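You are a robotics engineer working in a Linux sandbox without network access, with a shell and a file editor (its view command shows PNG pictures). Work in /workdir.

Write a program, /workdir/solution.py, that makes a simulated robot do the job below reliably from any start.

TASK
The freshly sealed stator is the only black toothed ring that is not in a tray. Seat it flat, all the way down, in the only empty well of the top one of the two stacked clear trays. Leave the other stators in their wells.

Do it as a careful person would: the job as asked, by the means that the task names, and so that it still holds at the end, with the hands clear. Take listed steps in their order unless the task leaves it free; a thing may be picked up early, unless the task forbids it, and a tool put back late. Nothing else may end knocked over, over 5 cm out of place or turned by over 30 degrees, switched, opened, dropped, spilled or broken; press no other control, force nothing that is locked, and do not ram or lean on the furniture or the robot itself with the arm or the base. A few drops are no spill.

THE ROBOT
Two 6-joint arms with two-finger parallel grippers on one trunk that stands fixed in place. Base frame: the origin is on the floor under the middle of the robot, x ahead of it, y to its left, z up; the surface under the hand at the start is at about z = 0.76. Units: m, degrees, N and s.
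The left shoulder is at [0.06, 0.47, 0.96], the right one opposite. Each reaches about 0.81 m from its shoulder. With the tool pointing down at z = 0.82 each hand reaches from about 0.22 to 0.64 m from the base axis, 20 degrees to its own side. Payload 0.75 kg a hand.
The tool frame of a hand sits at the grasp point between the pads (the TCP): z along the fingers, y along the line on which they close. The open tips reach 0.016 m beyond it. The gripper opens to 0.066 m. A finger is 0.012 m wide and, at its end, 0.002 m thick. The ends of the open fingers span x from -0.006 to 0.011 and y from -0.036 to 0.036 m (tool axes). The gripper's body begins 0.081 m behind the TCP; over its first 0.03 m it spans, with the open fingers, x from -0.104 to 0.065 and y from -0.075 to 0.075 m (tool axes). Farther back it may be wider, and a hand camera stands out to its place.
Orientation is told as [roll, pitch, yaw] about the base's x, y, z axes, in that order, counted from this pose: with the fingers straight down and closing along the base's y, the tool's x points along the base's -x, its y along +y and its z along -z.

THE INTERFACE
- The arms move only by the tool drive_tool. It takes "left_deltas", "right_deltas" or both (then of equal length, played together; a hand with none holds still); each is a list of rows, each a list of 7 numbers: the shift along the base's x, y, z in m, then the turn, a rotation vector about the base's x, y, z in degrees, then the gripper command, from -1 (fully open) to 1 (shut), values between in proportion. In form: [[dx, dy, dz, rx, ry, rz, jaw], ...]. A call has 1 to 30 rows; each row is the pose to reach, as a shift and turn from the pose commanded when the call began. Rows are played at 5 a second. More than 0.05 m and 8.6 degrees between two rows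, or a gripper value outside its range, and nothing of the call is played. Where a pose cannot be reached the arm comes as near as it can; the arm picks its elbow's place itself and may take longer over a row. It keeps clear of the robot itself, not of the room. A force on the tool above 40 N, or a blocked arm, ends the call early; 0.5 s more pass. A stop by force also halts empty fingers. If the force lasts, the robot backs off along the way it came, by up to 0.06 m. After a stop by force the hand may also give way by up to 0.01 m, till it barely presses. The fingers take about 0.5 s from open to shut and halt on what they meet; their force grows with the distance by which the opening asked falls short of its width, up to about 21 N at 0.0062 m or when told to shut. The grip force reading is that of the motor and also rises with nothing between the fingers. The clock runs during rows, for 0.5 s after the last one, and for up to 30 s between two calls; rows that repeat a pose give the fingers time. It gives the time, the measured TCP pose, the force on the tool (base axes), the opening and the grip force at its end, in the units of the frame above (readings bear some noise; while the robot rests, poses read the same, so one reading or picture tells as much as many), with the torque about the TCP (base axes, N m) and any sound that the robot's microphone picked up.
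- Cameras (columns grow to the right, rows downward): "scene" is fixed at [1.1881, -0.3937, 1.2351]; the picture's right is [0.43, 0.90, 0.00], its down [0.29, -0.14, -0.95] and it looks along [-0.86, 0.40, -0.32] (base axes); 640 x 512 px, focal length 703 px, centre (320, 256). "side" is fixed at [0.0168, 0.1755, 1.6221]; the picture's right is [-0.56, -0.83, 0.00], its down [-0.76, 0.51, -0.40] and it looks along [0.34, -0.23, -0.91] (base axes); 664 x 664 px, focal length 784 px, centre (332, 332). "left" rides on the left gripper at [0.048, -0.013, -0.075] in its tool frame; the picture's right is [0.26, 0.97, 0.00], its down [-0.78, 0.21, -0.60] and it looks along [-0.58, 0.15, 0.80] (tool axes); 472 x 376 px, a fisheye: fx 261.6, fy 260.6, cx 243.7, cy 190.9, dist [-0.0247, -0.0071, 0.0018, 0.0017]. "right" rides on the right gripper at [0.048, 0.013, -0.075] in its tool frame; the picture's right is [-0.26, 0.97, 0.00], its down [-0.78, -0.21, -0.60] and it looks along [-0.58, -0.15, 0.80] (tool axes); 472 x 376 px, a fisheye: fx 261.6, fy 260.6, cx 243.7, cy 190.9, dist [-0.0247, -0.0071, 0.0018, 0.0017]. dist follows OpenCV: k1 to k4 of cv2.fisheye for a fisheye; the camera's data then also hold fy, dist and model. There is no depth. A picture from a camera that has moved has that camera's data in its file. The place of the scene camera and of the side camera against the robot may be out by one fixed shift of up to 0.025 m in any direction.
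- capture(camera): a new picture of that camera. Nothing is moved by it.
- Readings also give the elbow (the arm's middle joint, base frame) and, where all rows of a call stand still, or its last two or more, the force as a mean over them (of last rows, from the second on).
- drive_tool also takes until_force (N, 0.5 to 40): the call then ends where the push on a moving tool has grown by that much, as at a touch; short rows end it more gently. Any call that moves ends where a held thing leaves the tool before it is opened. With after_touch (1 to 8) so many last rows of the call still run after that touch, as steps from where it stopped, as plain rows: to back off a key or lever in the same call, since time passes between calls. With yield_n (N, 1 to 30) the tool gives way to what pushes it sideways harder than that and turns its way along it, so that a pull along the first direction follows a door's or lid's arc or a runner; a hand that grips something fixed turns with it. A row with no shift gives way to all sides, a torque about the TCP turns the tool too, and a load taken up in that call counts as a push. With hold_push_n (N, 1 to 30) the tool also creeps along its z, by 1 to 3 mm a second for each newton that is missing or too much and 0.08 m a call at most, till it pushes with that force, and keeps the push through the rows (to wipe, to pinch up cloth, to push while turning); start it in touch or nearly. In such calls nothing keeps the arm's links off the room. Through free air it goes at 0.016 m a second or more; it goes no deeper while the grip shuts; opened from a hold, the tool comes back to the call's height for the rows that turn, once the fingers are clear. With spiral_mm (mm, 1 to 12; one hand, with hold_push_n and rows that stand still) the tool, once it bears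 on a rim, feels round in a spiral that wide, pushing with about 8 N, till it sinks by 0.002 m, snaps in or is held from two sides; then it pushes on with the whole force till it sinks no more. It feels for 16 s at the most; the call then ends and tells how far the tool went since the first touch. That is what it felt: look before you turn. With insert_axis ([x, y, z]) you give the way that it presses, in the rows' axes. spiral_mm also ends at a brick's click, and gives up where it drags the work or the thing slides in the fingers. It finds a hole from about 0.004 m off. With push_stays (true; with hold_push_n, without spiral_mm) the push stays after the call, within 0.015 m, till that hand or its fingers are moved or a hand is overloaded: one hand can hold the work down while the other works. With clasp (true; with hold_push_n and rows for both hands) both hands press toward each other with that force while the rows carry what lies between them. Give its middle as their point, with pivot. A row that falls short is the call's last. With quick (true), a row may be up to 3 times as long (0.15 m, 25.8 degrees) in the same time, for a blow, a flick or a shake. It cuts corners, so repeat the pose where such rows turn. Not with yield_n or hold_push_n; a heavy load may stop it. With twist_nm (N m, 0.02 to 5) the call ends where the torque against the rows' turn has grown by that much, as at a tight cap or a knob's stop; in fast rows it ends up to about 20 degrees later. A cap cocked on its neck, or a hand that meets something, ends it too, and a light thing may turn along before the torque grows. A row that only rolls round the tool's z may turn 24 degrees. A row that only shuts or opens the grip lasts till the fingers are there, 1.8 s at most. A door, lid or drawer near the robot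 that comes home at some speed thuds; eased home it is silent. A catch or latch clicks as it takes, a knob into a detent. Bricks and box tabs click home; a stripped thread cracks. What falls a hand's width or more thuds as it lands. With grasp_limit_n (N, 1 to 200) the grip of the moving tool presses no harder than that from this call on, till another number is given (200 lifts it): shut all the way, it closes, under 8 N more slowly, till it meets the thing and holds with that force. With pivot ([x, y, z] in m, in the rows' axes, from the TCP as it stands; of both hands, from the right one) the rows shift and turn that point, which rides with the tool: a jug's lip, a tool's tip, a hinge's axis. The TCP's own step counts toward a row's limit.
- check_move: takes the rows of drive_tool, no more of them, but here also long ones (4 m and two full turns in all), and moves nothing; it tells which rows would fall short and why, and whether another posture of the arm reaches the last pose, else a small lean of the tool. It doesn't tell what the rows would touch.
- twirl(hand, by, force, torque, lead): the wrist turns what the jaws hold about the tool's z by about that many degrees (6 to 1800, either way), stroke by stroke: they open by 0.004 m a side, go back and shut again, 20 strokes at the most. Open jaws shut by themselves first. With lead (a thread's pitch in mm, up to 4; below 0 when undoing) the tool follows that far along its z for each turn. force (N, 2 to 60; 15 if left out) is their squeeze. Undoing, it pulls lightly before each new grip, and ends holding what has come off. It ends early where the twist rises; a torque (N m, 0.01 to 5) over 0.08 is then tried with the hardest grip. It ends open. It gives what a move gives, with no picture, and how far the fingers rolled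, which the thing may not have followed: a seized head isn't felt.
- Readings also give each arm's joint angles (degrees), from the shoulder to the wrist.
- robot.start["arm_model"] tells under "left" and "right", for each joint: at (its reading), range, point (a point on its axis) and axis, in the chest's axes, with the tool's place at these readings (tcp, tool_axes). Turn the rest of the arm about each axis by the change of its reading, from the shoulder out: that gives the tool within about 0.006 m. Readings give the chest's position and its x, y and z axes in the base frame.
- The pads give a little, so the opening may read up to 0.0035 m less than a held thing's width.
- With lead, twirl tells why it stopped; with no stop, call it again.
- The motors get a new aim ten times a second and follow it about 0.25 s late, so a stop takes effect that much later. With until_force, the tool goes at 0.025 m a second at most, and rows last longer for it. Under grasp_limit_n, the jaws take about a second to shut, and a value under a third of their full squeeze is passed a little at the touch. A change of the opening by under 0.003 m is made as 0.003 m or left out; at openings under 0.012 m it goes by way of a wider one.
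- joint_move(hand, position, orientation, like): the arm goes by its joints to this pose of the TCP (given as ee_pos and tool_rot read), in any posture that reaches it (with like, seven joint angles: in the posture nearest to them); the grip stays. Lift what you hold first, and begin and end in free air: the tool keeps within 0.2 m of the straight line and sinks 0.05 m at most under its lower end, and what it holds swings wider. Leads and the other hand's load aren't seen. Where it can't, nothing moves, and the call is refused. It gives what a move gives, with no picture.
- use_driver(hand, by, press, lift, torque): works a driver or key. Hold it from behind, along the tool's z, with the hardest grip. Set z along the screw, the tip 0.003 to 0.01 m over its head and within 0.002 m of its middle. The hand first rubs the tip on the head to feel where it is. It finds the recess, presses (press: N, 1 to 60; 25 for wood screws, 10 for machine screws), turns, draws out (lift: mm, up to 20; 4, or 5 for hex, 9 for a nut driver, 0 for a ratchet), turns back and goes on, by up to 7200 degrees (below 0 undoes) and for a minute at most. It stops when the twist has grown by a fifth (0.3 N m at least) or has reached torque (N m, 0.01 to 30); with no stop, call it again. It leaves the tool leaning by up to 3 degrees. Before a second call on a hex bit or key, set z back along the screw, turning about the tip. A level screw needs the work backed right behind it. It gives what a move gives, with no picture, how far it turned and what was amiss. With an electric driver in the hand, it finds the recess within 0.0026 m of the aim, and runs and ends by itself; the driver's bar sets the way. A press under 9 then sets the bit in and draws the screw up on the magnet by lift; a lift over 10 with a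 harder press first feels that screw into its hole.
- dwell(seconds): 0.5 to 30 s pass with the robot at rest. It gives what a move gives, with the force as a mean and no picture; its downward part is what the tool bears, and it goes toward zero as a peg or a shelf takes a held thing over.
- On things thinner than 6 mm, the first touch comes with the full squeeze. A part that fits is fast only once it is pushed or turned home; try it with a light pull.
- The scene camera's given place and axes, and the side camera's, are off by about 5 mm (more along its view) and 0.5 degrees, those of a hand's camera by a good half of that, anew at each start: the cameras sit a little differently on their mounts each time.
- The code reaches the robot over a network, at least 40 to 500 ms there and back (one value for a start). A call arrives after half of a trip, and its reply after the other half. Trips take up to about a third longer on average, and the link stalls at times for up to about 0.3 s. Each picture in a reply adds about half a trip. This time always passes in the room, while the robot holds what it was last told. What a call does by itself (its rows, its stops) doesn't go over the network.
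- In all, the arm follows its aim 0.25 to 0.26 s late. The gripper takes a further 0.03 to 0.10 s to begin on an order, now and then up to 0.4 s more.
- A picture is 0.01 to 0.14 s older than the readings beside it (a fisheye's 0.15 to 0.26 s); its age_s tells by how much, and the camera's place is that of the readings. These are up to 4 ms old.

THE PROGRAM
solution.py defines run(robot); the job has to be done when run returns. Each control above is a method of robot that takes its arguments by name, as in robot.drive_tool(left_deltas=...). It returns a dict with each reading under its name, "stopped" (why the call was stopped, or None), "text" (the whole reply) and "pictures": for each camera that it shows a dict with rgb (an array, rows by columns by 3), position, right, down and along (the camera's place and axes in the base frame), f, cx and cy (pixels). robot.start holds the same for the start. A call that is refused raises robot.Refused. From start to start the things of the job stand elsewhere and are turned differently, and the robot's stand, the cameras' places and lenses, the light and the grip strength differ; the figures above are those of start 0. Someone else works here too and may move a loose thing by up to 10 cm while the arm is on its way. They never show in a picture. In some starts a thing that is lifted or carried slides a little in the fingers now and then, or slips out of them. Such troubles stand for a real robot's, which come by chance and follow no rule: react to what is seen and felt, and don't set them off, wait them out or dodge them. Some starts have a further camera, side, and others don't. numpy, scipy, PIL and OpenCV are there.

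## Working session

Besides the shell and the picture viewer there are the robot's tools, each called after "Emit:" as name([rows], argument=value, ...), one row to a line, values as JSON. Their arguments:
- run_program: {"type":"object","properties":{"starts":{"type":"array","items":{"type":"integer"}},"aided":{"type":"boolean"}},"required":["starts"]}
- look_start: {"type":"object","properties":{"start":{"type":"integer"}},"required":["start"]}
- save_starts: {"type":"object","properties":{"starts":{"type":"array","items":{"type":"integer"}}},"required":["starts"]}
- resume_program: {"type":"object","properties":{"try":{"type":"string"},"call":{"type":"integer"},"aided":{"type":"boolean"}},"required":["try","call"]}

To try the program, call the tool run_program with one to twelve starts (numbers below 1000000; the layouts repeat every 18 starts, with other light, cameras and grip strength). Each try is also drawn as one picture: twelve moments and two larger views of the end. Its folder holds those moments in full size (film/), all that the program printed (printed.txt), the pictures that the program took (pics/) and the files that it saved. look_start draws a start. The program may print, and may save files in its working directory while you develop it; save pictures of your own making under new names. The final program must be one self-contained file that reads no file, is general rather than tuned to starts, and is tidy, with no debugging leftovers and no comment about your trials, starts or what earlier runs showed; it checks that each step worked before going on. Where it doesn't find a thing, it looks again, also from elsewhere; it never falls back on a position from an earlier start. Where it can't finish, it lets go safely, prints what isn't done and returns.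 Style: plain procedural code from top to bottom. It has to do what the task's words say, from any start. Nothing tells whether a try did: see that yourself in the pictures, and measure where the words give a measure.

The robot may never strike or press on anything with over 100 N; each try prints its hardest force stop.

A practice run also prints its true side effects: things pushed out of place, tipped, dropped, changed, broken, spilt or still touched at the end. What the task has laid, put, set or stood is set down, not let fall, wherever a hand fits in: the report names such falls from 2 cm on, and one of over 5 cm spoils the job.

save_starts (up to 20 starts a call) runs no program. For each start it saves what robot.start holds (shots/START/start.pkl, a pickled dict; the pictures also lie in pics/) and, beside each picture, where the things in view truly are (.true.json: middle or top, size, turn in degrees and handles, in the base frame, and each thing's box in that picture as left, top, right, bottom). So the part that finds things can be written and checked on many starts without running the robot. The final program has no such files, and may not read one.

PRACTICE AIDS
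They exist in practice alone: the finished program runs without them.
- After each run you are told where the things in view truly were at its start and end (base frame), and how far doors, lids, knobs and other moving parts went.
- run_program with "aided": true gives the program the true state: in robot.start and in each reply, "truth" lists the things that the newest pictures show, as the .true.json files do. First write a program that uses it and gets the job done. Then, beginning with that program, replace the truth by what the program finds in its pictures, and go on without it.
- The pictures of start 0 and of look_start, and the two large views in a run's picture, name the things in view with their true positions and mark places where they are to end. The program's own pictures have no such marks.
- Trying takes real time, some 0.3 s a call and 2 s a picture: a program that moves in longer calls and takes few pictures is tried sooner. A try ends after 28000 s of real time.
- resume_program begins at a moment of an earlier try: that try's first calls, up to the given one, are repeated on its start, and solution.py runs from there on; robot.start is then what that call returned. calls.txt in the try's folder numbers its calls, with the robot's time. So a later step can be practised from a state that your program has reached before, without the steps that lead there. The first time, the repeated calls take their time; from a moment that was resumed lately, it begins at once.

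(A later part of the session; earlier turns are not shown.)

View /workdir/runs/009_start3/film.png

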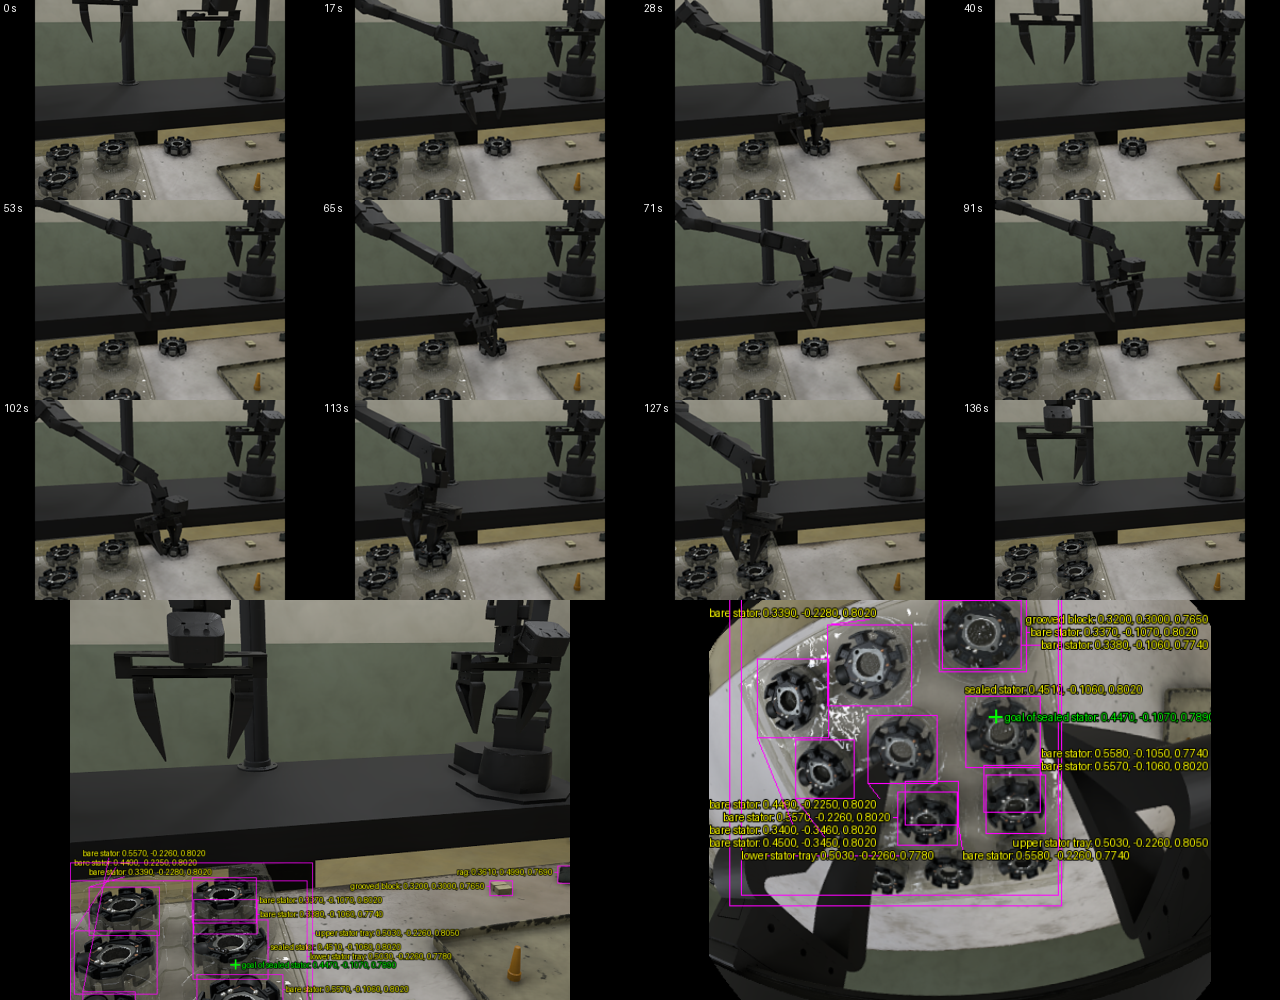

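```bash
cd /workdir; for s in 5 8 9; do echo == $s; grep -v "^      t\|plan_grip" runs/009_start$s/trace.txt | cut -c1-170; done
```

```text
== 5
    #0 look right find_tray TRUTH [0.234, 0.134, 0.773] yaw -5.0 tilt 0
  read_tray -> tray([ 0.397  -0.117   0.7997] steps [[-0.1094, 0.0049], [-0.0041, -0.1162]] cells 12 n[2.2 2.9]) 
  find_tray -> tray([ 0.4037 -0.1084  0.8013] steps [[-0.1095, 0.0048], [-0.0042, -0.1164]] cells 12 n[0. 0.]) 
    #1 look right overlook TRUTH [0.234, 0.134, 0.773] yaw -5.0 tilt 0
  read_tray -> tray([ 0.404  -0.1076  0.8026] steps [[0.0035, 0.1177], [-0.1089, 0.0043]] cells 12 n[-0.6 -0.3]) 
  overlook -> None 
    #2 look left find_sealed TRUTH [0.234, 0.134, 0.773] yaw -5.0 tilt 0
     track fit([0.2367 0.1633 0.7587] n[-2.1 -3.3] yaw 171 s0.75 c0.89)
  find_sealed -> fit([0.2367 0.1633 0.7587] n[-2.1 -3.3] yaw 171 s0.75 c0.89) 
  is_seated -> False off [-165.2  272.2  -43.2]
  choose_hand -> [left, 0.548] 
    #3 look left pick_up TRUTH [0.234, 0.134, 0.773] yaw -5.0 tilt 0
     track fit([0.2429 0.1446 0.7671] n[-5.5 -5.1] yaw -11 s0.72 c0.90)
    #4 look left pick_up TRUTH [0.287, 0.054, 0.773] yaw -6.0 tilt 0
     track None
  pick_up -> None 
    #5 look right overlook TRUTH [0.287, 0.054, 0.773] yaw -6.0 tilt 0
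  read_tray -> tray([ 0.4017 -0.1085  0.8023] steps [[0.1096, -0.0049], [0.0032, 0.1185]] cells 12 n[ 0.5 -0.4]) 
     track fit([0.297  0.0512 0.7737] n[-0.5 -2.7] yaw -8 s0.89 c0.87)
  overlook -> fit([0.297  0.0512 0.7737] n[-0.5 -2.7] yaw -8 s0.89 c0.87) 
  find_sealed -> fit([0.297  0.0512 0.7737] n[-0.5 -2.7] yaw -8 s0.89 c0.87) 
  is_seated -> False off [-106.5  161.1  -29.2]
  choose_hand -> [right, 0.548] 
    #6 look right pick_up TRUTH [0.287, 0.054, 0.773] yaw -6.0 tilt 0
     track fit([0.2944 0.0486 0.7714] n[-3.  -1.7] yaw -8 s0.89 c1.00)
    #7 look right pick_up TRUTH [0.287, 0.054, 0.773] yaw -6.0 tilt 0
     track fit([0.2928 0.0465 0.7721] n[-3.  -0.9] yaw -8 s0.85 c0.94)
    #8 look right pick_up TRUTH [0.287, 0.054, 0.773] yaw -6.0 tilt 0
     track fit([0.2921 0.0467 0.7723] n[-3.  -0.8] yaw -8 s0.84 c0.88)
    #9 look right pick_up TRUTH [0.287, 0.054, 0.773] yaw -6.0 tilt 0
     track fit([0.2917 0.0465 0.772 ] n[-1.7 -1.5] yaw -8 s0.78 c0.75)
    #10 look right held_stator TRUTH [0.286, 0.053, 0.773] yaw -8.0 tilt 0
     track fit([0.2901 0.0453 0.7723] n[-3.1 -1.9] yaw -9 s0.77 c0.69)
  held_stator -> view held([  4.6 -25.3   9.7] n[-9.  -0.1]) at [0.2901 0.0453 0.7723] gap 0.0275
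  pick_up -> held([  4.6 -25.3   9.7] n[-9.  -0.1]) 
    #11 look right held_stator TRUTH [0.289, 0.053, 0.857] yaw -9.0 tilt 4
     track fit([0.2937 0.0466 0.8565] n[-0.8 -0.6] yaw -9 s0.71 c0.69)
  held_stator -> view held([  3.5 -25.9   9.7] n[-7.3  0.8]) at [0.2937 0.0466 0.8565] gap 0.0275
    #12 look right held_stator TRUTH [0.4, -0.103, 0.871] yaw -108.0 tilt 4
     track fit([ 0.4025 -0.1082  0.8687] n[-0.  -1.2] yaw -109 s0.53 c0.69)
  held_stator -> view held([  4.4 -25.8  10.7] n[-8.8  1.2]) at [ 0.4025 -0.1082  0.8687] gap 0.0275
  follow_tray -> 2 tray([ 0.4014 -0.1045  0.8003] steps [[0.1096, -0.0053], [0.0036, 0.1185]] cells 12 n[ 0.  -0.3])
    #13 look right held_stator TRUTH [0.397, -0.098, 0.847] yaw -108.0 tilt 4
     track fit([ 0.3993 -0.1024  0.8447] n[ 1.2 -0.2] yaw -109 s0.50 c0.70)
  held_stator -> view held([  4.6 -25.6  11. ] n[-9.6  2.1]) at [ 0.3993 -0.1024  0.8447] gap 0.0275
  follow_tray -> 2 tray([ 0.4013 -0.1059  0.8003] steps [[0.1096, -0.0053], [0.0036, 0.1185]] cells 12 n[ 0.  -0.3])
  lower -> 0.005154563340199929 
    #14 look right held_stator TRUTH [0.401, -0.102, 0.808] yaw -107.0 tilt 3
     track fit([ 0.4035 -0.1067  0.8058] n[-1.5 -1.5] yaw -108 s0.60 c0.69)
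  held_stator -> view held([  4.1 -25.5  10.6] n[-9.   0.7]) at [ 0.4035 -0.1067  0.8058] gap 0.0275
  put_in_well -> True 
    #15 look right overlook TRUTH [0.402, -0.102, 0.802] yaw -108.0 tilt 0
  read_tray -> None 
  follow_tray -> 7 tray([ 0.4049 -0.1069  0.8036] steps [[0.1096, -0.0057], [0.0041, 0.1185]] cells 12 n[-0.1 -0.6])
     track fit([ 0.4063 -0.1098  0.7999] n[-2.6  0.8] yaw -110 s0.81 c1.00)
  overlook -> fit([ 0.4063 -0.1098  0.7999] n[-2.6  0.8] yaw -110 s0.81 c1.00) 
  find_sealed -> fit([ 0.4063 -0.1098  0.7999] n[-2.6  0.8] yaw -110 s0.81 c1.00) 
  is_seated -> True off [ 1.8 -0.5 -3.4]
Done: the sealed stator lies flat in the well, level with its neighbours.
== 8
    #0 look right find_tray TRUTH [0.382, 0.071, 0.773] yaw -63.0 tilt 0
  read_tray -> None 
    #1 look right find_tray TRUTH [0.382, 0.071, 0.773] yaw -63.0 tilt 0
  read_tray -> tray([ 0.4531 -0.0902  0.806 ] steps [[-0.0043, 0.117], [-0.1076, -0.0053]] cells 12 n[-2.3  0.4]) 
  find_tray -> tray([ 0.4438 -0.0884  0.8012] steps [[-0.0043, 0.117], [-0.1077, -0.0053]] cells 12 n[0. 0.]) 
    #2 look right overlook TRUTH [0.382, 0.071, 0.773] yaw -63.0 tilt 0
  read_tray -> tray([ 0.4463 -0.0918  0.7994] steps [[-0.1088, -0.0049], [0.0057, -0.1178]] cells 12 n[0.4 0.1]) 
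     track fit([0.3707 0.0808 0.7729] n[-0.5 -3. ] yaw -60 s0.89 c1.00)
  overlook -> fit([0.3707 0.0808 0.7729] n[-0.5 -3. ] yaw -60 s0.89 c1.00) 
  find_sealed -> fit([0.3707 0.0808 0.7729] n[-0.5 -3. ] yaw -60 s0.89 c1.00) 
  is_seated -> False off [-77.3 172.4 -27.1]
  choose_hand -> [left, 0.548] 
    #3 look left pick_up TRUTH [0.382, 0.071, 0.773] yaw -63.0 tilt 0
     track fit([0.382  0.0669 0.7729] n[-2.2  0.2] yaw -63 s0.87 c0.94)
    #4 look left pick_up TRUTH [0.382, 0.071, 0.773] yaw -63.0 tilt 0
     track fit([0.3818 0.0681 0.7711] n[-2.7  0.5] yaw -62 s0.88 c0.88)
    #5 look left pick_up TRUTH [0.382, 0.071, 0.773] yaw -63.0 tilt 0
     track fit([0.3818 0.0686 0.7711] n[-1.8 -0.3] yaw -62 s0.88 c0.81)
    #6 look left pick_up TRUTH [0.382, 0.071, 0.773] yaw -63.0 tilt 0
     track fit([0.3815 0.0692 0.7709] n[-1.7 -0.7] yaw -62 s0.84 c0.76)
    #7 look left held_stator TRUTH [0.386, 0.067, 0.773] yaw -57.0 tilt 1
     track fit([0.385  0.0658 0.7715] n[-1.3 -0. ] yaw -56 s0.85 c0.67)
  held_stator -> view held([  2.1 -25.9  12. ] n[-0.9 -0.1]) at [0.385  0.0658 0.7715] gap 0.0268
  pick_up -> held([  2.1 -25.9  12. ] n[-0.9 -0.1]) 
  spot_beside -> [0.3322 0.0483 0.773 ] 
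    #8 look left held_stator TRUTH [0.384, 0.069, 0.808] yaw -57.0 tilt 2
     track fit([0.3827 0.0673 0.8061] n[0.1 1. ] yaw -57 s0.81 c0.67)
  held_stator -> view held([  2.1 -26.   12. ] n[0.2 1.5]) at [0.3827 0.0673 0.8061] gap 0.0268
    #9 look left held_stator TRUTH [0.333, 0.053, 0.816] yaw -87.0 tilt 3
     track fit([0.3325 0.0507 0.814 ] n[1.6 0.3] yaw -86 s0.78 c0.67)
  held_stator -> view held([  2.  -25.6  11.8] n[0.  1.8]) at [0.3325 0.0507 0.814 ] gap 0.0268
  lower -> -0.001150553495093183 
    #10 look right overlook TRUTH [0.335, 0.048, 0.773] yaw -86.0 tilt 0
  read_tray -> tray([ 0.4458 -0.0919  0.8015] steps [[0.0072, -0.1178], [0.1082, 0.0048]] cells 12 n[-0.2 -0.8]) 
     track fit([0.324  0.0522 0.7708] n[-0.1 -4.1] yaw 97 s0.85 c0.68)
  overlook -> fit([0.324  0.0522 0.7708] n[-0.1 -4.1] yaw 97 s0.85 c0.68) 
  find_sealed -> fit([0.324  0.0522 0.7708] n[-0.1 -4.1] yaw 97 s0.85 c0.68) 
  is_seated -> False off [-121.2  146.8  -30.2]
  choose_hand -> [right, 0.548] 
    #11 look right pick_up TRUTH [0.335, 0.048, 0.773] yaw -86.0 tilt 0
     track fit([0.3298 0.0561 0.773 ] n[-1.1 -2.7] yaw 97 s0.86 c1.00)
    #12 look right pick_up TRUTH [0.399, 0.046, 0.773] yaw -78.0 tilt 0
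     track None
  pick_up -> None 
    #13 look right overlook TRUTH [0.413, 0.046, 0.773] yaw -77.0 tilt 0
  read_tray -> tray([ 0.4464 -0.0941  0.7996] steps [[0.1088, 0.0047], [-0.0063, 0.1176]] cells 12 n[0.4 0.6]) 
     track fit([0.4041 0.057  0.7715] n[-1.4 -2.8] yaw -74 s0.90 c1.00)
  overlook -> fit([0.4041 0.057  0.7715] n[-1.4 -2.8] yaw -74 s0.90 c1.00) 
  find_sealed -> fit([0.4041 0.057  0.7715] n[-1.4 -2.8] yaw -74 s0.90 c1.00) 
  is_seated -> False off [-43.6 148.9 -28.9]
  choose_hand -> [left, 0.548] 
    #14 look left pick_up TRUTH [0.413, 0.046, 0.773] yaw -77.0 tilt 0
     track fit([0.4142 0.0414 0.7752] n[-3.4  1. ] yaw -77 s0.86 c0.95)
    #15 look left pick_up TRUTH [0.413, 0.046, 0.773] yaw -77.0 tilt 0
     track fit([0.413  0.0432 0.7725] n[-2.   1.1] yaw -77 s0.87 c0.89)
    #16 look left pick_up TRUTH [0.413, 0.046, 0.773] yaw -77.0 tilt 0
     track fit([0.4127 0.0436 0.7717] n[-2.1  1.5] yaw -77 s0.85 c0.81)
    #17 look left pick_up TRUTH [0.413, 0.046, 0.773] yaw -77.0 tilt 0
     track fit([0.4129 0.0441 0.7712] n[-2.2  1.2] yaw -77 s0.80 c0.74)
    #18 look left held_stator TRUTH [0.415, 0.045, 0.773] yaw -75.0 tilt 0
     track fit([0.415  0.0431 0.7721] n[-3.6  2.2] yaw -75 s0.80 c0.66)
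  held_stator -> view held([  1.8 -26.2   9.7] n[1.3 1.3]) at [0.415  0.0431 0.7721] gap 0.0272
  pick_up -> held([  1.8 -26.2   9.7] n[1.3 1.3]) 
  spot_beside -> [0.3312 0.0482 0.773 ] 
    #19 look left held_stator TRUTH [0.414, 0.046, 0.808] yaw -76.0 tilt 4
     track fit([0.4134 0.0441 0.807 ] n[0.4 0.3] yaw -76 s0.78 c0.66)
  held_stator -> view held([  2.4 -25.8   9. ] n[1. 2.]) at [0.4134 0.0441 0.807 ] gap 0.0272
    #20 look left held_stator TRUTH [0.331, 0.051, 0.815] yaw -135.0 tilt 4
     track fit([0.3303 0.0489 0.8138] n[ 0.3 -1.1] yaw -136 s0.74 c0.66)
  held_stator -> view held([  2.3 -25.7   9.3] n[0.1 1.7]) at [0.3303 0.0489 0.8138] gap 0.0272
  lower -> -6.812177716585942e-05 
    #21 look right overlook TRUTH [0.333, 0.047, 0.773] yaw -135.0 tilt 0
  read_tray -> tray([ 0.4486 -0.0919  0.8004] steps [[-0.0056, 0.1177], [-0.1086, -0.005]] cells 12 n[-0.2  0. ]) 
     track fit([0.3239 0.055  0.7702] n[-1.  -4.4] yaw -133 s0.90 c0.73)
  overlook -> fit([0.3239 0.055  0.7702] n[-1.  -4.4] yaw -133 s0.90 c0.73) 
  find_sealed -> fit([0.3239 0.055  0.7702] n[-1.  -4.4] yaw -133 s0.90 c0.73) 
  is_seated -> False off [-124.   146.8  -29.9]
  choose_hand -> [right, 0.548] 
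    #22 look right pick_up TRUTH [0.333, 0.047, 0.773] yaw -135.0 tilt 0
     track fit([0.3303 0.0591 0.7745] n[-2.  -4.4] yaw 48 s0.87 c1.00)
    #23 look right pick_up TRUTH [0.333, 0.047, 0.773] yaw -135.0 tilt 0
     track fit([0.3301 0.0568 0.7728] n[-1.7 -3.4] yaw 48 s0.85 c0.97)
    #24 look right pick_up TRUTH [0.333, 0.047, 0.773] yaw -135.0 tilt 0
     track fit([0.3297 0.0562 0.7726] n[-1.1 -2.8] yaw 48 s0.84 c0.88)
    #25 look right pick_up TRUTH [0.333, 0.047, 0.773] yaw -135.0 tilt 0
     track fit([0.3293 0.0553 0.7725] n[-1.2 -3.3] yaw 49 s0.76 c0.77)
    #26 look right held_stator TRUTH [0.336, 0.048, 0.774] yaw -134.0 tilt 2
     track fit([0.3317 0.0565 0.7729] n[-1.3 -5. ] yaw 50 s0.78 c0.70)
  held_stator -> view held([  4.9 -24.8  11.4] n[-13.1   0.2]) at [0.3317 0.0565 0.7729] gap 0.0277
  pick_up -> held([  4.9 -24.8  11.4] n[-13.1   0.2]) 
    #27 look right held_stator TRUTH [0.336, 0.049, 0.861] yaw -134.0 tilt 4
     track fit([0.3332 0.0572 0.8599] n[ 0.3 -0.2] yaw 51 s0.68 c0.70)
  held_stator -> view held([  4.1 -25.8  12. ] n[-12.6   0. ]) at [0.3332 0.0572 0.8599] gap 0.0277
    #28 look right held_stator TRUTH [0.446, -0.1, 0.856] yaw 155.0 tilt 3
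     track fit([ 0.4459 -0.0926  0.855 ] n[0.7 0.3] yaw -19 s0.59 c0.70)
  held_stator -> view held([  4.3 -25.3  11.8] n[-12.8  -0.5]) at [ 0.4459 -0.0926  0.855 ] gap 0.0277
  follow_tray -> 1 tray([ 0.4512 -0.0954  0.801 ] steps [[-0.0059, 0.1176], [-0.1086, -0.0052]] cells 12 n[-0.1  0.1])
    #29 look right held_stator TRUTH [0.451, -0.104, 0.844] yaw 156.0 tilt 3
     track fit([ 0.4501 -0.0961  0.843 ] n[0.3 0.4] yaw -19 s0.59 c0.70)
  held_stator -> view held([  4.4 -25.3  11.8] n[-13.1  -0.6]) at [ 0.4501 -0.0961  0.843 ] gap 0.0277
  follow_tray -> 2 tray([ 0.452  -0.0976  0.7987] steps [[-0.006, 0.1176], [-0.1086, -0.0054]] cells 12 n[-0.1  0. ])
  lower -> 0.003943672571743222 
    #30 look right held_stator TRUTH [0.455, -0.107, 0.804] yaw 155.0 tilt 1
     track fit([ 0.4543 -0.0982  0.8027] n[-0.2  0.1] yaw -21 s0.67 c0.70)
  held_stator -> view held([  4.6 -25.1  11.6] n[-13.8  -0.5]) at [ 0.4543 -0.0982  0.8027] gap 0.0276
  put_in_well -> True 
    #31 look right overlook TRUTH [0.455, -0.106, 0.802] yaw 154.0 tilt 0
  read_tray -> None 
  follow_tray -> 7 tray([ 0.4472 -0.0919  0.8017] steps [[-0.0056, 0.1176], [-0.1086, -0.005]] cells 12 n[-0.  -0.5])
     track fit([ 0.4535 -0.0955  0.7976] n[-2.9 -0.1] yaw 157 s0.77 c0.98)
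  overlook -> fit([ 0.4535 -0.0955  0.7976] n[-2.9 -0.1] yaw 157 s0.77 c0.98) 
  find_sealed -> fit([ 0.4535 -0.0955  0.7976] n[-2.9 -0.1] yaw 157 s0.77 c0.98) 
  is_seated -> True off [ 6.5 -1.6 -3.8]
Done: the sealed stator lies flat in the well, level with its neighbours.
== 9
    #0 look right find_tray TRUTH [0.264, 0.108, 0.773] yaw -134.0 tilt 0
  read_tray -> tray([ 0.4089 -0.1293  0.8001] steps [[-0.0049, -0.1152], [0.1066, -0.0003]] cells 12 n[-1.   6.1]) 
  find_tray -> tray([ 0.4044 -0.1001  0.7983] steps [[-0.0048, -0.1158], [0.1066, -0.0004]] cells 12 n[0. 0.]) 
    #1 look right overlook TRUTH [0.264, 0.108, 0.773] yaw -134.0 tilt 0
  read_tray -> tray([ 0.4003 -0.1003  0.802 ] steps [[-0.0025, 0.1206], [-0.1116, 0.0022]] cells 12 n[ 2.  -3.5]) 
     track fit([0.2752 0.1039 0.759 ] n[-0.2 -3.1] yaw 91 s0.88 c0.44)
  overlook -> fit([0.2752 0.1039 0.759 ] n[-0.2 -3.1] yaw 91 s0.88 c0.44) 
  find_sealed -> fit([0.2752 0.1039 0.759 ] n[-0.2 -3.1] yaw 91 s0.88 c0.44) 
  is_seated -> False off [-132.5  217.2  -44.6]
  choose_hand -> [right, 0.548] 
    #2 look right pick_up TRUTH [0.264, 0.108, 0.773] yaw -134.0 tilt 0
     track fit([0.2708 0.1017 0.7667] n[-1.9 -1.5] yaw -132 s0.86 c1.00)
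    #3 look right pick_up TRUTH [0.264, 0.108, 0.773] yaw -134.0 tilt 0
     track fit([0.2704 0.1013 0.7685] n[-2.  -1.1] yaw -132 s0.83 c0.97)
    #4 look right pick_up TRUTH [0.264, 0.108, 0.773] yaw -134.0 tilt 0
     track fit([0.2694 0.1014 0.7683] n[-1.9 -0.8] yaw -132 s0.80 c0.86)
    #5 look right pick_up TRUTH [0.264, 0.108, 0.773] yaw -134.0 tilt 0
     track fit([0.2683 0.1014 0.7691] n[-3.2 -1.7] yaw -132 s0.71 c0.76)
    #6 look right held_stator TRUTH [0.265, 0.109, 0.773] yaw -133.0 tilt 1
     track fit([0.2687 0.1025 0.7693] n[-2.8 -2.9] yaw -131 s0.74 c0.70)
  held_stator -> view held([  5.4 -25.   10.4] n[-18.2   1.1]) at [0.2687 0.1025 0.7693] gap 0.0285
  pick_up -> held([  5.4 -25.   10.4] n[-18.2   1.1]) 
    #7 look right held_stator TRUTH [0.264, 0.111, 0.867] yaw -130.0 tilt 7
     track fit([0.2694 0.1037 0.8627] n[ 1.  -6.4] yaw -129 s0.70 c0.69)
  held_stator -> view held([  5.  -25.   11.5] n[-11.8   0.3]) at [0.2694 0.1037 0.8627] gap 0.0277
    #8 look right held_stator TRUTH [0.402, -0.108, 0.865] yaw 110.0 tilt 2
     track fit([ 0.4071 -0.1135  0.8648] n[ 0.9 -1.8] yaw 111 s0.58 c0.69)
  held_stator -> view held([  4.8 -25.7  11.2] n[-13.5  -0.8]) at [ 0.4071 -0.1135  0.8648] gap 0.0277
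  follow_tray -> 0 tray([ 0.4077 -0.1133  0.8037] steps [[-0.0026, 0.1208], [-0.1116, 0.0024]] cells 12 n[0. 0.])
    #9 look right held_stator TRUTH [0.402, -0.108, 0.849] yaw 110.0 tilt 1
     track fit([ 0.4071 -0.1135  0.8489] n[0.  0.1] yaw 111 s0.54 c0.69)
  held_stator -> view held([  4.6 -25.6  10.6] n[-13.3  -0.6]) at [ 0.4071 -0.1135  0.8489] gap 0.0277
  follow_tray -> 0 tray([ 0.4077 -0.1133  0.8037] steps [[-0.0026, 0.1208], [-0.1116, 0.0024]] cells 12 n[0. 0.])
  put_in_well -> False 
  spot_beside -> [0.2929 0.0341 0.773 ] 
    #10 look right held_stator TRUTH [0.402, -0.107, 0.877] yaw 111.0 tilt 1
     track fit([ 0.4075 -0.1121  0.8772] n[ 0.9 -0.1] yaw 111 s0.60 c0.69)
  held_stator -> view held([  4.6 -25.4  10.1] n[-14.1  -0.6]) at [ 0.4075 -0.1121  0.8772] gap 0.0277
    #11 look right held_stator TRUTH [0.288, 0.038, 0.864] yaw -170.0 tilt 2
     track fit([0.2951 0.0309 0.8622] n[-2.5 -1.4] yaw -170 s0.70 c0.69)
  held_stator -> view held([  4.1 -25.6  10.5] n[-12.4   0.3]) at [0.2951 0.0309 0.8622] gap 0.0277
  lower -> -0.0013667299515709398 
    #12 look right overlook TRUTH [0.286, 0.042, 0.773] yaw -170.0 tilt 0
  read_tray -> tray([ 0.4077 -0.1149  0.8013] steps [[-0.109, 0.0011], [-0.0004, -0.1171]] cells 12 n[-0.6  2. ]) 
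     track fit([0.2925 0.0418 0.7707] n[-0.5 -5.5] yaw -125 s0.89 c0.75)
  overlook -> fit([0.2925 0.0418 0.7707] n[-0.5 -5.5] yaw -125 s0.89 c0.75) 
  find_sealed -> fit([0.2925 0.0418 0.7707] n[-0.5 -5.5] yaw -125 s0.89 c0.75) 
  is_seated -> False off [-113.1  149.   -30.8]
  choose_hand -> [right, 0.548] 
    #13 look right pick_up TRUTH [0.286, 0.042, 0.773] yaw -170.0 tilt 0
     track fit([0.2942 0.0377 0.7699] n[-2.2 -3.1] yaw -170 s0.89 c1.00)
    #14 look right pick_up TRUTH [0.286, 0.042, 0.773] yaw -170.0 tilt 0
     track fit([0.2932 0.036  0.7706] n[-1.9 -2.7] yaw -170 s0.87 c0.90)
    #15 look right pick_up TRUTH [0.286, 0.042, 0.773] yaw -170.0 tilt 0
     track fit([0.2928 0.0352 0.7711] n[-1.5 -2.6] yaw -170 s0.86 c0.83)
    #16 look right pick_up TRUTH [0.286, 0.042, 0.773] yaw -170.0 tilt 0
     track fit([0.2919 0.0345 0.7714] n[-1.6 -2.2] yaw -170 s0.84 c0.75)
    #17 look right held_stator TRUTH [0.286, 0.043, 0.773] yaw -171.0 tilt 0
     track fit([0.2918 0.035  0.7715] n[-1.5 -2.2] yaw -171 s0.80 c0.69)
  held_stator -> view held([ 3.7 25.7 11.8] n[-5.1  0.6]) at [0.2918 0.035  0.7715] gap 0.0273
  pick_up -> held([ 3.7 25.7 11.8] n[-5.1  0.6]) 
    #18 look right held_stator TRUTH [0.285, 0.042, 0.864] yaw -170.0 tilt 2
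     track fit([0.292  0.0345 0.8618] n[ 0.6 -2.1] yaw -170 s0.67 c0.68)
  held_stator -> view held([ 3.1 25.3 12.2] n[-3.9 -1.1]) at [0.292  0.0345 0.8618] gap 0.0273
    #19 look right held_stator TRUTH [0.4, -0.102, 0.862] yaw 89.0 tilt 3
     track fit([ 0.4042 -0.1082  0.8627] n[-0.9  1.3] yaw 90 s0.60 c0.68)
  held_stator -> view held([ 3.5 25.2 11.5] n[-2.5 -1.1]) at [ 0.4042 -0.1082  0.8627] gap 0.0273
  follow_tray -> 3 tray([ 0.406  -0.1115  0.8001] steps [[-0.109, 0.0007], [0.0001, -0.1172]] cells 12 n[ 0.1 -0. ])
    #20 look right held_stator TRUTH [0.402, -0.107, 0.845] yaw 90.0 tilt 3
     track fit([ 0.4058 -0.113   0.8453] n[ 0.3 -0.9] yaw 91 s0.64 c0.68)
  held_stator -> view held([ 3.2 25.3 11.9] n[-3.4 -1.2]) at [ 0.4058 -0.113   0.8453] gap 0.0273
  follow_tray -> 3 tray([ 0.4052 -0.1121  0.7999] steps [[-0.109, 0.0001], [0.0006, -0.1172]] cells 12 n[ 0.1 -0.1])
  lower -> 0.00170607054570016 
    #21 look right held_stator TRUTH [0.402, -0.104, 0.802] yaw 89.0 tilt 1
     track fit([ 0.4065 -0.1101  0.8025] n[-1.5 -1. ] yaw 90 s0.75 c0.68)
  held_stator -> view held([ 3.  25.5 11.3] n[-2.8 -2.3]) at [ 0.4065 -0.1101  0.8025] gap 0.0269
  put_in_well -> True 
    #22 look right overlook TRUTH [0.4, -0.106, 0.802] yaw 89.0 tilt 0
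  read_tray -> None 
  follow_tray -> 7 tray([ 0.4026 -0.1101  0.8029] steps [[-0.109, -0.0008], [0.0016, -0.1172]] cells 12 n[-0.2 -0.7])
     track fit([ 0.4064 -0.1113  0.7996] n[-2.7 -0.2] yaw 89 s0.82 c1.00)
  overlook -> fit([ 0.4064 -0.1113  0.7996] n[-2.7 -0.2] yaw 89 s0.82 c1.00) 
  find_sealed -> fit([ 0.4064 -0.1113  0.7996] n[-2.7 -0.2] yaw 89 s0.82 c1.00) 
  is_seated -> True off [ 4.4  1.4 -2.8]
Done: the sealed stator lies flat in the well, level with its neighbours.
```

Emit:
run_program(starts=[10,11,12,14,15,17], aided=true)

```text
start 10: the program ran to its end; ended at 60 s after 36 calls; force stops 0; side effects: none; picture: runs/010_start10/film.png
truly, at the start (base frame, m): sealed stator middle [0.374, 0.058, 0.773], turned -111.0 degrees; upper tray empty well top [0.4, -0.104, 0.789], turned -90.0 degrees; bare stator middle [0.29, -0.104, 0.802], turned -90.0 degrees; bare stator middle [0.29, -0.225, 0.802], turned -90.0 degrees; bare stator middle [0.4, -0.223, 0.802], turned -90.0 degrees; bare stator middle [0.288, -0.106, 0.774], turned -109.0 degrees; upper stator tray middle [0.454, -0.225, 0.805], turned -90.0 degrees; bare stator middle [0.29, -0.343, 0.802], turned -90.0 degrees; lower stator tray middle [0.453, -0.226, 0.778], turned -90.0 degrees; bare stator middle [0.4, -0.343, 0.802], turned -90.0 degrees; bare stator middle [0.508, -0.226, 0.802], turned -165.0 degrees; bare stator middle [0.51, -0.105, 0.802], turned 160.0 degrees; bare stator middle [0.289, -0.346, 0.774], turned 165.0 degrees; grooved block middle [0.27, 0.3, 0.765], turned -90.0 degrees; bare stator middle [0.399, -0.346, 0.774], turned -144.0 degrees; bare stator middle [0.509, -0.225, 0.774], turned 130.0 degrees
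truly, at the end (base frame, m): sealed stator middle [0.4, -0.107, 0.802], turned -180.0 degrees; upper tray empty well top [0.395, -0.108, 0.789], turned -89.0 degrees; bare stator middle [0.286, -0.109, 0.802], turned -89.0 degrees; grooved block middle [0.27, 0.3, 0.765], turned -90.0 degrees; bare stator middle [0.288, -0.23, 0.802], turned -89.0 degrees; bare stator middle [0.288, -0.106, 0.774], turned -109.0 degrees; bare stator middle [0.398, -0.226, 0.802], turned -89.0 degrees; upper stator tray middle [0.452, -0.227, 0.805], turned -89.0 degrees; bare stator middle [0.506, -0.106, 0.802], turned 161.0 degrees; lower stator tray middle [0.453, -0.226, 0.778], turned -90.0 degrees; bare stator middle [0.506, -0.227, 0.802], turned -164.0 degrees; bare stator middle [0.508, -0.105, 0.774], turned -7.0 degrees; rag middle [0.311, 0.499, 0.769], its own corners [[0.231, 0.51, 0.761], [0.24, 0.42, 0.767], [0.399, 0.51, 0.766], [0.377, 0.562, 0.76]], 59% lying open; bare stator middle [0.29, -0.348, 0.802], turned -89.0 degrees; bare stator middle [0.508, -0.226, 0.774], turned 130.0 degrees; bare stator middle [0.4, -0.346, 0.802], turned -89.0 degrees
  choose_hand -> [right, 0.548] 
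  pick_up -> held([ 5.4 25.   9.2] n[-18.3   1.8]) 
  lower -> 0.0006041896014984437 
  is_seated -> True off [ 6.6  0.5 -4.4]
Done: the sealed stator lies flat in the well, level with its neighbours.
cpu 20 s

start 11: the program ran to its end; ended at 129 s after 75 calls; force stops 0; side effects: none; picture: runs/010_start11/film.png
truly, at the start (base frame, m): sealed stator middle [0.274, 0.115, 0.773], turned 146.0 degrees; upper tray empty well top [0.4, -0.104, 0.789], turned -90.0 degrees; bare stator middle [0.29, -0.104, 0.802], turned -90.0 degrees; bare stator middle [0.29, -0.225, 0.802], turned -90.0 degrees; bare stator middle [0.4, -0.223, 0.802], turned -90.0 degrees; bare stator middle [0.288, -0.106, 0.774], turned -109.0 degrees; upper stator tray middle [0.454, -0.225, 0.805], turned -90.0 degrees; nozzle cap middle [0.47, 0.2, 0.784], turned -90.0 degrees; bare stator middle [0.51, -0.105, 0.802], turned 160.0 degrees; lower stator tray middle [0.453, -0.226, 0.778], turned -90.0 degrees; bare stator middle [0.508, -0.226, 0.802], turned -165.0 degrees; grooved block middle [0.27, 0.3, 0.765], turned -90.0 degrees; bare stator middle [0.508, -0.105, 0.774], turned -7.0 degrees; bare stator middle [0.29, -0.343, 0.802], turned -90.0 degrees; bare stator middle [0.4, -0.343, 0.802], turned -90.0 degrees; drip pan middle [0.478, 0.26, 0.768], turned -89.0 degrees
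truly, at the end (base frame, m): sealed stator middle [0.398, -0.104, 0.802], turned -38.0 degrees; upper tray empty well top [0.396, -0.107, 0.789], turned -89.0 degrees; bare stator middle [0.288, -0.106, 0.802], turned -90.0 degrees; bare stator middle [0.289, -0.227, 0.802], turned -90.0 degrees; bare stator middle [0.399, -0.224, 0.802], turned -90.0 degrees; bare stator middle [0.288, -0.106, 0.774], turned -109.0 degrees; grooved block middle [0.27, 0.3, 0.765], turned -90.0 degrees; upper stator tray middle [0.453, -0.226, 0.805], turned -89.0 degrees; bare stator middle [0.508, -0.105, 0.802], turned 161.0 degrees; lower stator tray middle [0.453, -0.226, 0.778], turned -90.0 degrees; bare stator middle [0.507, -0.226, 0.802], turned -164.0 degrees; bare stator middle [0.508, -0.105, 0.774], turned -7.0 degrees; bare stator middle [0.29, -0.345, 0.802], turned -89.0 degrees; bare stator middle [0.4, -0.345, 0.802], turned -89.0 degrees; rag middle [0.311, 0.499, 0.769], its own corners [[0.231, 0.51, 0.761], [0.24, 0.42, 0.767], [0.399, 0.51, 0.766], [0.377, 0.562, 0.76]], 59% lying open; bare stator middle [0.508, -0.226, 0.774], turned 130.0 degrees
  choose_hand -> [left, 0.548] 
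  pick_up -> None 
  choose_hand -> [left, 0.548] 
  pick_up -> held([  2.3 -25.5  10.1] n[-0.4  0.3]) 
  lower -> -0.0014203700837025447 
  choose_hand -> [right, 0.548] 
  pick_up -> held([ 4.7 25.6 11.8] n[-12.7   0. ]) 
  lower -> 0.0024882764656577504 
  is_seated -> True off [ 1.9  2.3 -2.7]
Done: the sealed stator lies flat in the well, level with its neighbours.
cpu 32 s

start 12: the program ran to its end; ended at 97 s after 62 calls; force stops 0; side effects: none; picture: runs/010_start12/film.png
truly, at the start (base frame, m): sealed stator middle [0.305, 0.155, 0.773], turned -166.0 degrees; upper tray empty well top [0.45, -0.104, 0.789], turned -90.0 degrees; bare stator middle [0.34, -0.104, 0.802], turned -90.0 degrees; bare stator middle [0.338, -0.106, 0.774], turned -109.0 degrees; bare stator middle [0.34, -0.225, 0.802], turned -90.0 degrees; bare stator middle [0.45, -0.223, 0.802], turned -90.0 degrees; upper stator tray middle [0.505, -0.224, 0.805], turned -90.0 degrees; bare stator middle [0.56, -0.105, 0.802], turned 160.0 degrees; lower stator tray middle [0.504, -0.226, 0.778], turned -90.0 degrees; grooved block middle [0.32, 0.3, 0.765], turned -90.0 degrees; bare stator middle [0.34, -0.343, 0.802], turned -90.0 degrees; bare stator middle [0.558, -0.105, 0.774], turned -7.0 degrees; bare stator middle [0.558, -0.225, 0.802], turned -165.0 degrees; nozzle cap middle [0.52, 0.2, 0.784], turned -90.0 degrees; bare stator middle [0.339, -0.346, 0.774], turned 165.0 degrees; bare stator middle [0.45, -0.343, 0.802], turned -90.0 degrees
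truly, at the end (base frame, m): sealed stator middle [0.455, -0.104, 0.802], turned 69.0 degrees; upper tray empty well top [0.45, -0.102, 0.789], turned -90.0 degrees; bare stator middle [0.34, -0.102, 0.802], turned -90.0 degrees; bare stator middle [0.34, -0.223, 0.802], turned -90.0 degrees; bare stator middle [0.338, -0.106, 0.774], turned -109.0 degrees; bare stator middle [0.45, -0.222, 0.802], turned -90.0 degrees; grooved block middle [0.32, 0.3, 0.765], turned -90.0 degrees; upper stator tray middle [0.504, -0.223, 0.805], turned -90.0 degrees; bare stator middle [0.56, -0.104, 0.802], turned 160.0 degrees; lower stator tray middle [0.504, -0.225, 0.778], turned -90.0 degrees; bare stator middle [0.558, -0.224, 0.802], turned -165.0 degrees; bare stator middle [0.558, -0.105, 0.774], turned -7.0 degrees; bare stator middle [0.339, -0.341, 0.802], turned -90.0 degrees; bare stator middle [0.559, -0.225, 0.774], turned 130.0 degrees; bare stator middle [0.449, -0.342, 0.802], turned -90.0 degrees; bare stator middle [0.339, -0.346, 0.774], turned 165.0 degrees
  choose_hand -> [left, 0.548] 
  pick_up -> held([  2.2 -25.4  11.4] n[0.2 0.4]) 
  lower -> 0.0038824753772069885 
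  choose_hand -> [right, 0.548] 
  pick_up -> held([  4.3 -25.5  10.1] n[-9.3 -0. ]) 
  lower -> 0.000826239803967903 
  is_seated -> True off [ 7.5 -0.  -3.7]
Done: the sealed stator lies flat in the well, level with its neighbours.
cpu 26 s

start 14: the program ran to its end; ended at 70 s after 35 calls; force stops 0; side effects: none; picture: runs/010_start14/film.png
truly, at the start (base frame, m): sealed stator middle [0.271, 0.056, 0.773], turned 83.0 degrees; upper tray empty well top [0.4, -0.154, 0.789], turned -90.0 degrees; bare stator middle [0.4, -0.273, 0.802], turned -90.0 degrees; bare stator middle [0.29, -0.275, 0.802], turned -90.0 degrees; bare stator middle [0.29, -0.154, 0.802], turned -90.0 degrees; upper stator tray middle [0.454, -0.275, 0.805], turned -90.0 degrees; bare stator middle [0.288, -0.156, 0.774], turned -109.0 degrees; lower stator tray middle [0.453, -0.276, 0.778], turned -90.0 degrees; bare stator middle [0.508, -0.276, 0.802], turned -165.0 degrees; bare stator middle [0.4, -0.393, 0.802], turned -90.0 degrees; bare stator middle [0.29, -0.393, 0.802], turned -90.0 degrees; bare stator middle [0.51, -0.155, 0.802], turned 160.0 degrees; bare stator middle [0.509, -0.275, 0.774], turned 130.0 degrees; bare stator middle [0.399, -0.396, 0.774], turned -144.0 degrees; bare stator middle [0.289, -0.396, 0.774], turned 165.0 degrees; bare stator middle [0.508, -0.155, 0.774], turned -7.0 degrees
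truly, at the end (base frame, m): sealed stator middle [0.399, -0.157, 0.802], turned 7.0 degrees; upper tray empty well top [0.395, -0.158, 0.789], turned -89.0 degrees; bare stator middle [0.286, -0.158, 0.802], turned -89.0 degrees; bare stator middle [0.288, -0.28, 0.802], turned -89.0 degrees; bare stator middle [0.288, -0.156, 0.774], turned -109.0 degrees; grooved block middle [0.27, 0.25, 0.765], turned -90.0 degrees; bare stator middle [0.398, -0.276, 0.802], turned -89.0 degrees; upper stator tray middle [0.452, -0.277, 0.805], turned -89.0 degrees; bare stator middle [0.506, -0.156, 0.802], turned 161.0 degrees; rag middle [0.311, 0.449, 0.769], its own corners [[0.231, 0.46, 0.761], [0.24, 0.37, 0.767], [0.399, 0.46, 0.766], [0.377, 0.512, 0.76]], 59% lying open; lower stator tray middle [0.453, -0.276, 0.778], turned -90.0 degrees; bare stator middle [0.506, -0.277, 0.802], turned -164.0 degrees; bare stator middle [0.508, -0.155, 0.774], turned -7.0 degrees; bare stator middle [0.29, -0.398, 0.802], turned -89.0 degrees; bare stator middle [0.4, -0.396, 0.802], turned -89.0 degrees; bare stator middle [0.508, -0.276, 0.774], turned 130.0 degrees
  choose_hand -> [right, 0.548] 
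  pick_up -> held([ 5.2 25.7 11.9] n[-14.6  -0.4]) 
  lower -> 0.0015670916890386842 
  is_seated -> True off [ 4.1  0.7 -1.9]
Done: the sealed stator lies flat in the well, level with its neighbours.
cpu 18 s

start 15: the program ran to its end; ended at 200 s after 104 calls; force stops 0; side effects: none; picture: runs/010_start15/film.png
truly, at the start (base frame, m): sealed stator middle [0.251, 0.13, 0.773], turned 118.0 degrees; upper tray empty well top [0.4, -0.054, 0.789], turned -90.0 degrees; bare stator middle [0.29, -0.054, 0.802], turned -90.0 degrees; nozzle cap middle [0.47, 0.25, 0.784], turned -90.0 degrees; bare stator middle [0.29, -0.175, 0.802], turned -90.0 degrees; bare stator middle [0.288, -0.056, 0.774], turned -109.0 degrees; drip pan middle [0.478, 0.31, 0.768], turned -89.0 degrees; grooved block middle [0.27, 0.35, 0.765], turned -90.0 degrees; bare stator middle [0.4, -0.173, 0.802], turned -90.0 degrees; upper stator tray middle [0.454, -0.175, 0.805], turned -90.0 degrees; bare stator middle [0.29, -0.293, 0.802], turned -90.0 degrees; sealant tube middle [0.562, 0.11, 0.77], turned 0.0 degrees; lower stator tray middle [0.453, -0.176, 0.778], turned -90.0 degrees; bare stator middle [0.51, -0.055, 0.802], turned 160.0 degrees; bare stator middle [0.4, -0.293, 0.802], turned -90.0 degrees; bare stator middle [0.289, -0.296, 0.774], turned 165.0 degrees
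truly, at the end (base frame, m): sealed stator middle [0.402, -0.056, 0.802], turned -86.0 degrees; upper tray empty well top [0.4, -0.052, 0.789], turned -91.0 degrees; bare stator middle [0.29, -0.051, 0.802], turned -90.0 degrees; bare stator middle [0.29, -0.173, 0.802], turned -90.0 degrees; bare stator middle [0.4, -0.171, 0.802], turned -90.0 degrees; bare stator middle [0.288, -0.055, 0.774], turned -109.0 degrees; grooved block middle [0.27, 0.35, 0.765], turned -90.0 degrees; upper stator tray middle [0.454, -0.173, 0.805], turned -91.0 degrees; bare stator middle [0.511, -0.053, 0.802], turned 160.0 degrees; lower stator tray middle [0.453, -0.175, 0.778], turned -90.0 degrees; bare stator middle [0.508, -0.174, 0.802], turned -165.0 degrees; bare stator middle [0.508, -0.055, 0.774], turned -7.0 degrees; bare stator middle [0.289, -0.29, 0.802], turned -90.0 degrees; nozzle cap middle [0.47, 0.25, 0.784], turned -90.0 degrees; bare stator middle [0.399, -0.291, 0.802], turned -90.0 degrees; bare stator middle [0.508, -0.175, 0.774], turned 130.0 degrees
  choose_hand -> [left, 0.548] 
  pick_up -> held([  2.5 -25.9  10.4] n[-1.7 -0.3]) 
  lower -> 2.813183375505613e-05 
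  choose_hand -> [right, 0.548] 
  pick_up -> None 
  choose_hand -> [left, 0.548] 
  pick_up -> held([  2.7 -25.9  10. ] n[-0.2 -0.5]) 
  lower -> 0.0004610316925548518 
  choose_hand -> [right, 0.548] 
  pick_up -> held([  5.3 -25.3   9.8] n[-18.3   1. ]) 
  lower -> 0.003394629139943932 
  is_seated -> True off [ 4.  -2.7 -4. ]
Done: the sealed stator lies flat in the well, level with its neighbours.
cpu 35 s

start 17: the program ran to its end; ended at 56 s after 34 calls; force stops 0; side effects: none; picture: runs/010_start17/film.png
truly, at the start (base frame, m): sealed stator middle [0.288, 0.084, 0.773], turned 28.0 degrees; upper tray empty well top [0.4, -0.104, 0.789], turned -90.0 degrees; nozzle cap middle [0.47, 0.2, 0.784], turned -90.0 degrees; bare stator middle [0.29, -0.104, 0.802], turned -90.0 degrees; drip pan middle [0.477, 0.26, 0.768], turned -88.0 degrees; sealant tube middle [0.562, 0.06, 0.77], turned 0.0 degrees; bare stator middle [0.29, -0.225, 0.802], turned -90.0 degrees; bare stator middle [0.4, -0.223, 0.802], turned -90.0 degrees; bare stator middle [0.288, -0.106, 0.774], turned -109.0 degrees; upper stator tray middle [0.455, -0.224, 0.805], turned -90.0 degrees; grooved block middle [0.27, 0.3, 0.765], turned -90.0 degrees; bare stator middle [0.51, -0.105, 0.802], turned 160.0 degrees; lower stator tray middle [0.454, -0.226, 0.778], turned -90.0 degrees; bare stator middle [0.508, -0.225, 0.802], turned -165.0 degrees; bare stator middle [0.508, -0.105, 0.774], turned -7.0 degrees; bare stator middle [0.29, -0.343, 0.802], turned -90.0 degrees
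truly, at the end (base frame, m): sealed stator middle [0.402, -0.104, 0.802], turned -38.0 degrees; upper tray empty well top [0.399, -0.105, 0.789], turned -90.0 degrees; bare stator middle [0.289, -0.105, 0.802], turned -90.0 degrees; bare stator middle [0.289, -0.226, 0.802], turned -90.0 degrees; grooved block middle [0.27, 0.3, 0.765], turned -90.0 degrees; bare stator middle [0.288, -0.106, 0.774], turned -109.0 degrees; bare stator middle [0.399, -0.224, 0.802], turned -90.0 degrees; upper stator tray middle [0.454, -0.225, 0.805], turned -90.0 degrees; bare stator middle [0.509, -0.105, 0.802], turned 160.0 degrees; lower stator tray middle [0.453, -0.225, 0.778], turned -90.0 degrees; bare stator middle [0.508, -0.226, 0.802], turned -165.0 degrees; bare stator middle [0.508, -0.105, 0.774], turned -7.0 degrees; rag middle [0.311, 0.499, 0.769], its own corners [[0.231, 0.51, 0.761], [0.24, 0.42, 0.767], [0.399, 0.51, 0.766], [0.377, 0.563, 0.76]], 59% lying open; bare stator middle [0.29, -0.344, 0.802], turned -90.0 degrees; bare stator middle [0.4, -0.344, 0.802], turned -90.0 degrees; nozzle cap middle [0.47, 0.2, 0.784], turned -90.0 degrees
  choose_hand -> [right, 0.548] 
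  pick_up -> held([ 5.1 25.5 10.6] n[-15.1  -0.3]) 
  lower -> 0.0025955471123454464 
  is_seated -> True off [ 5.4  1.4 -3.2]
Done: the sealed stator lies flat in the well, level with its neighbours.
cpu 19 s
```

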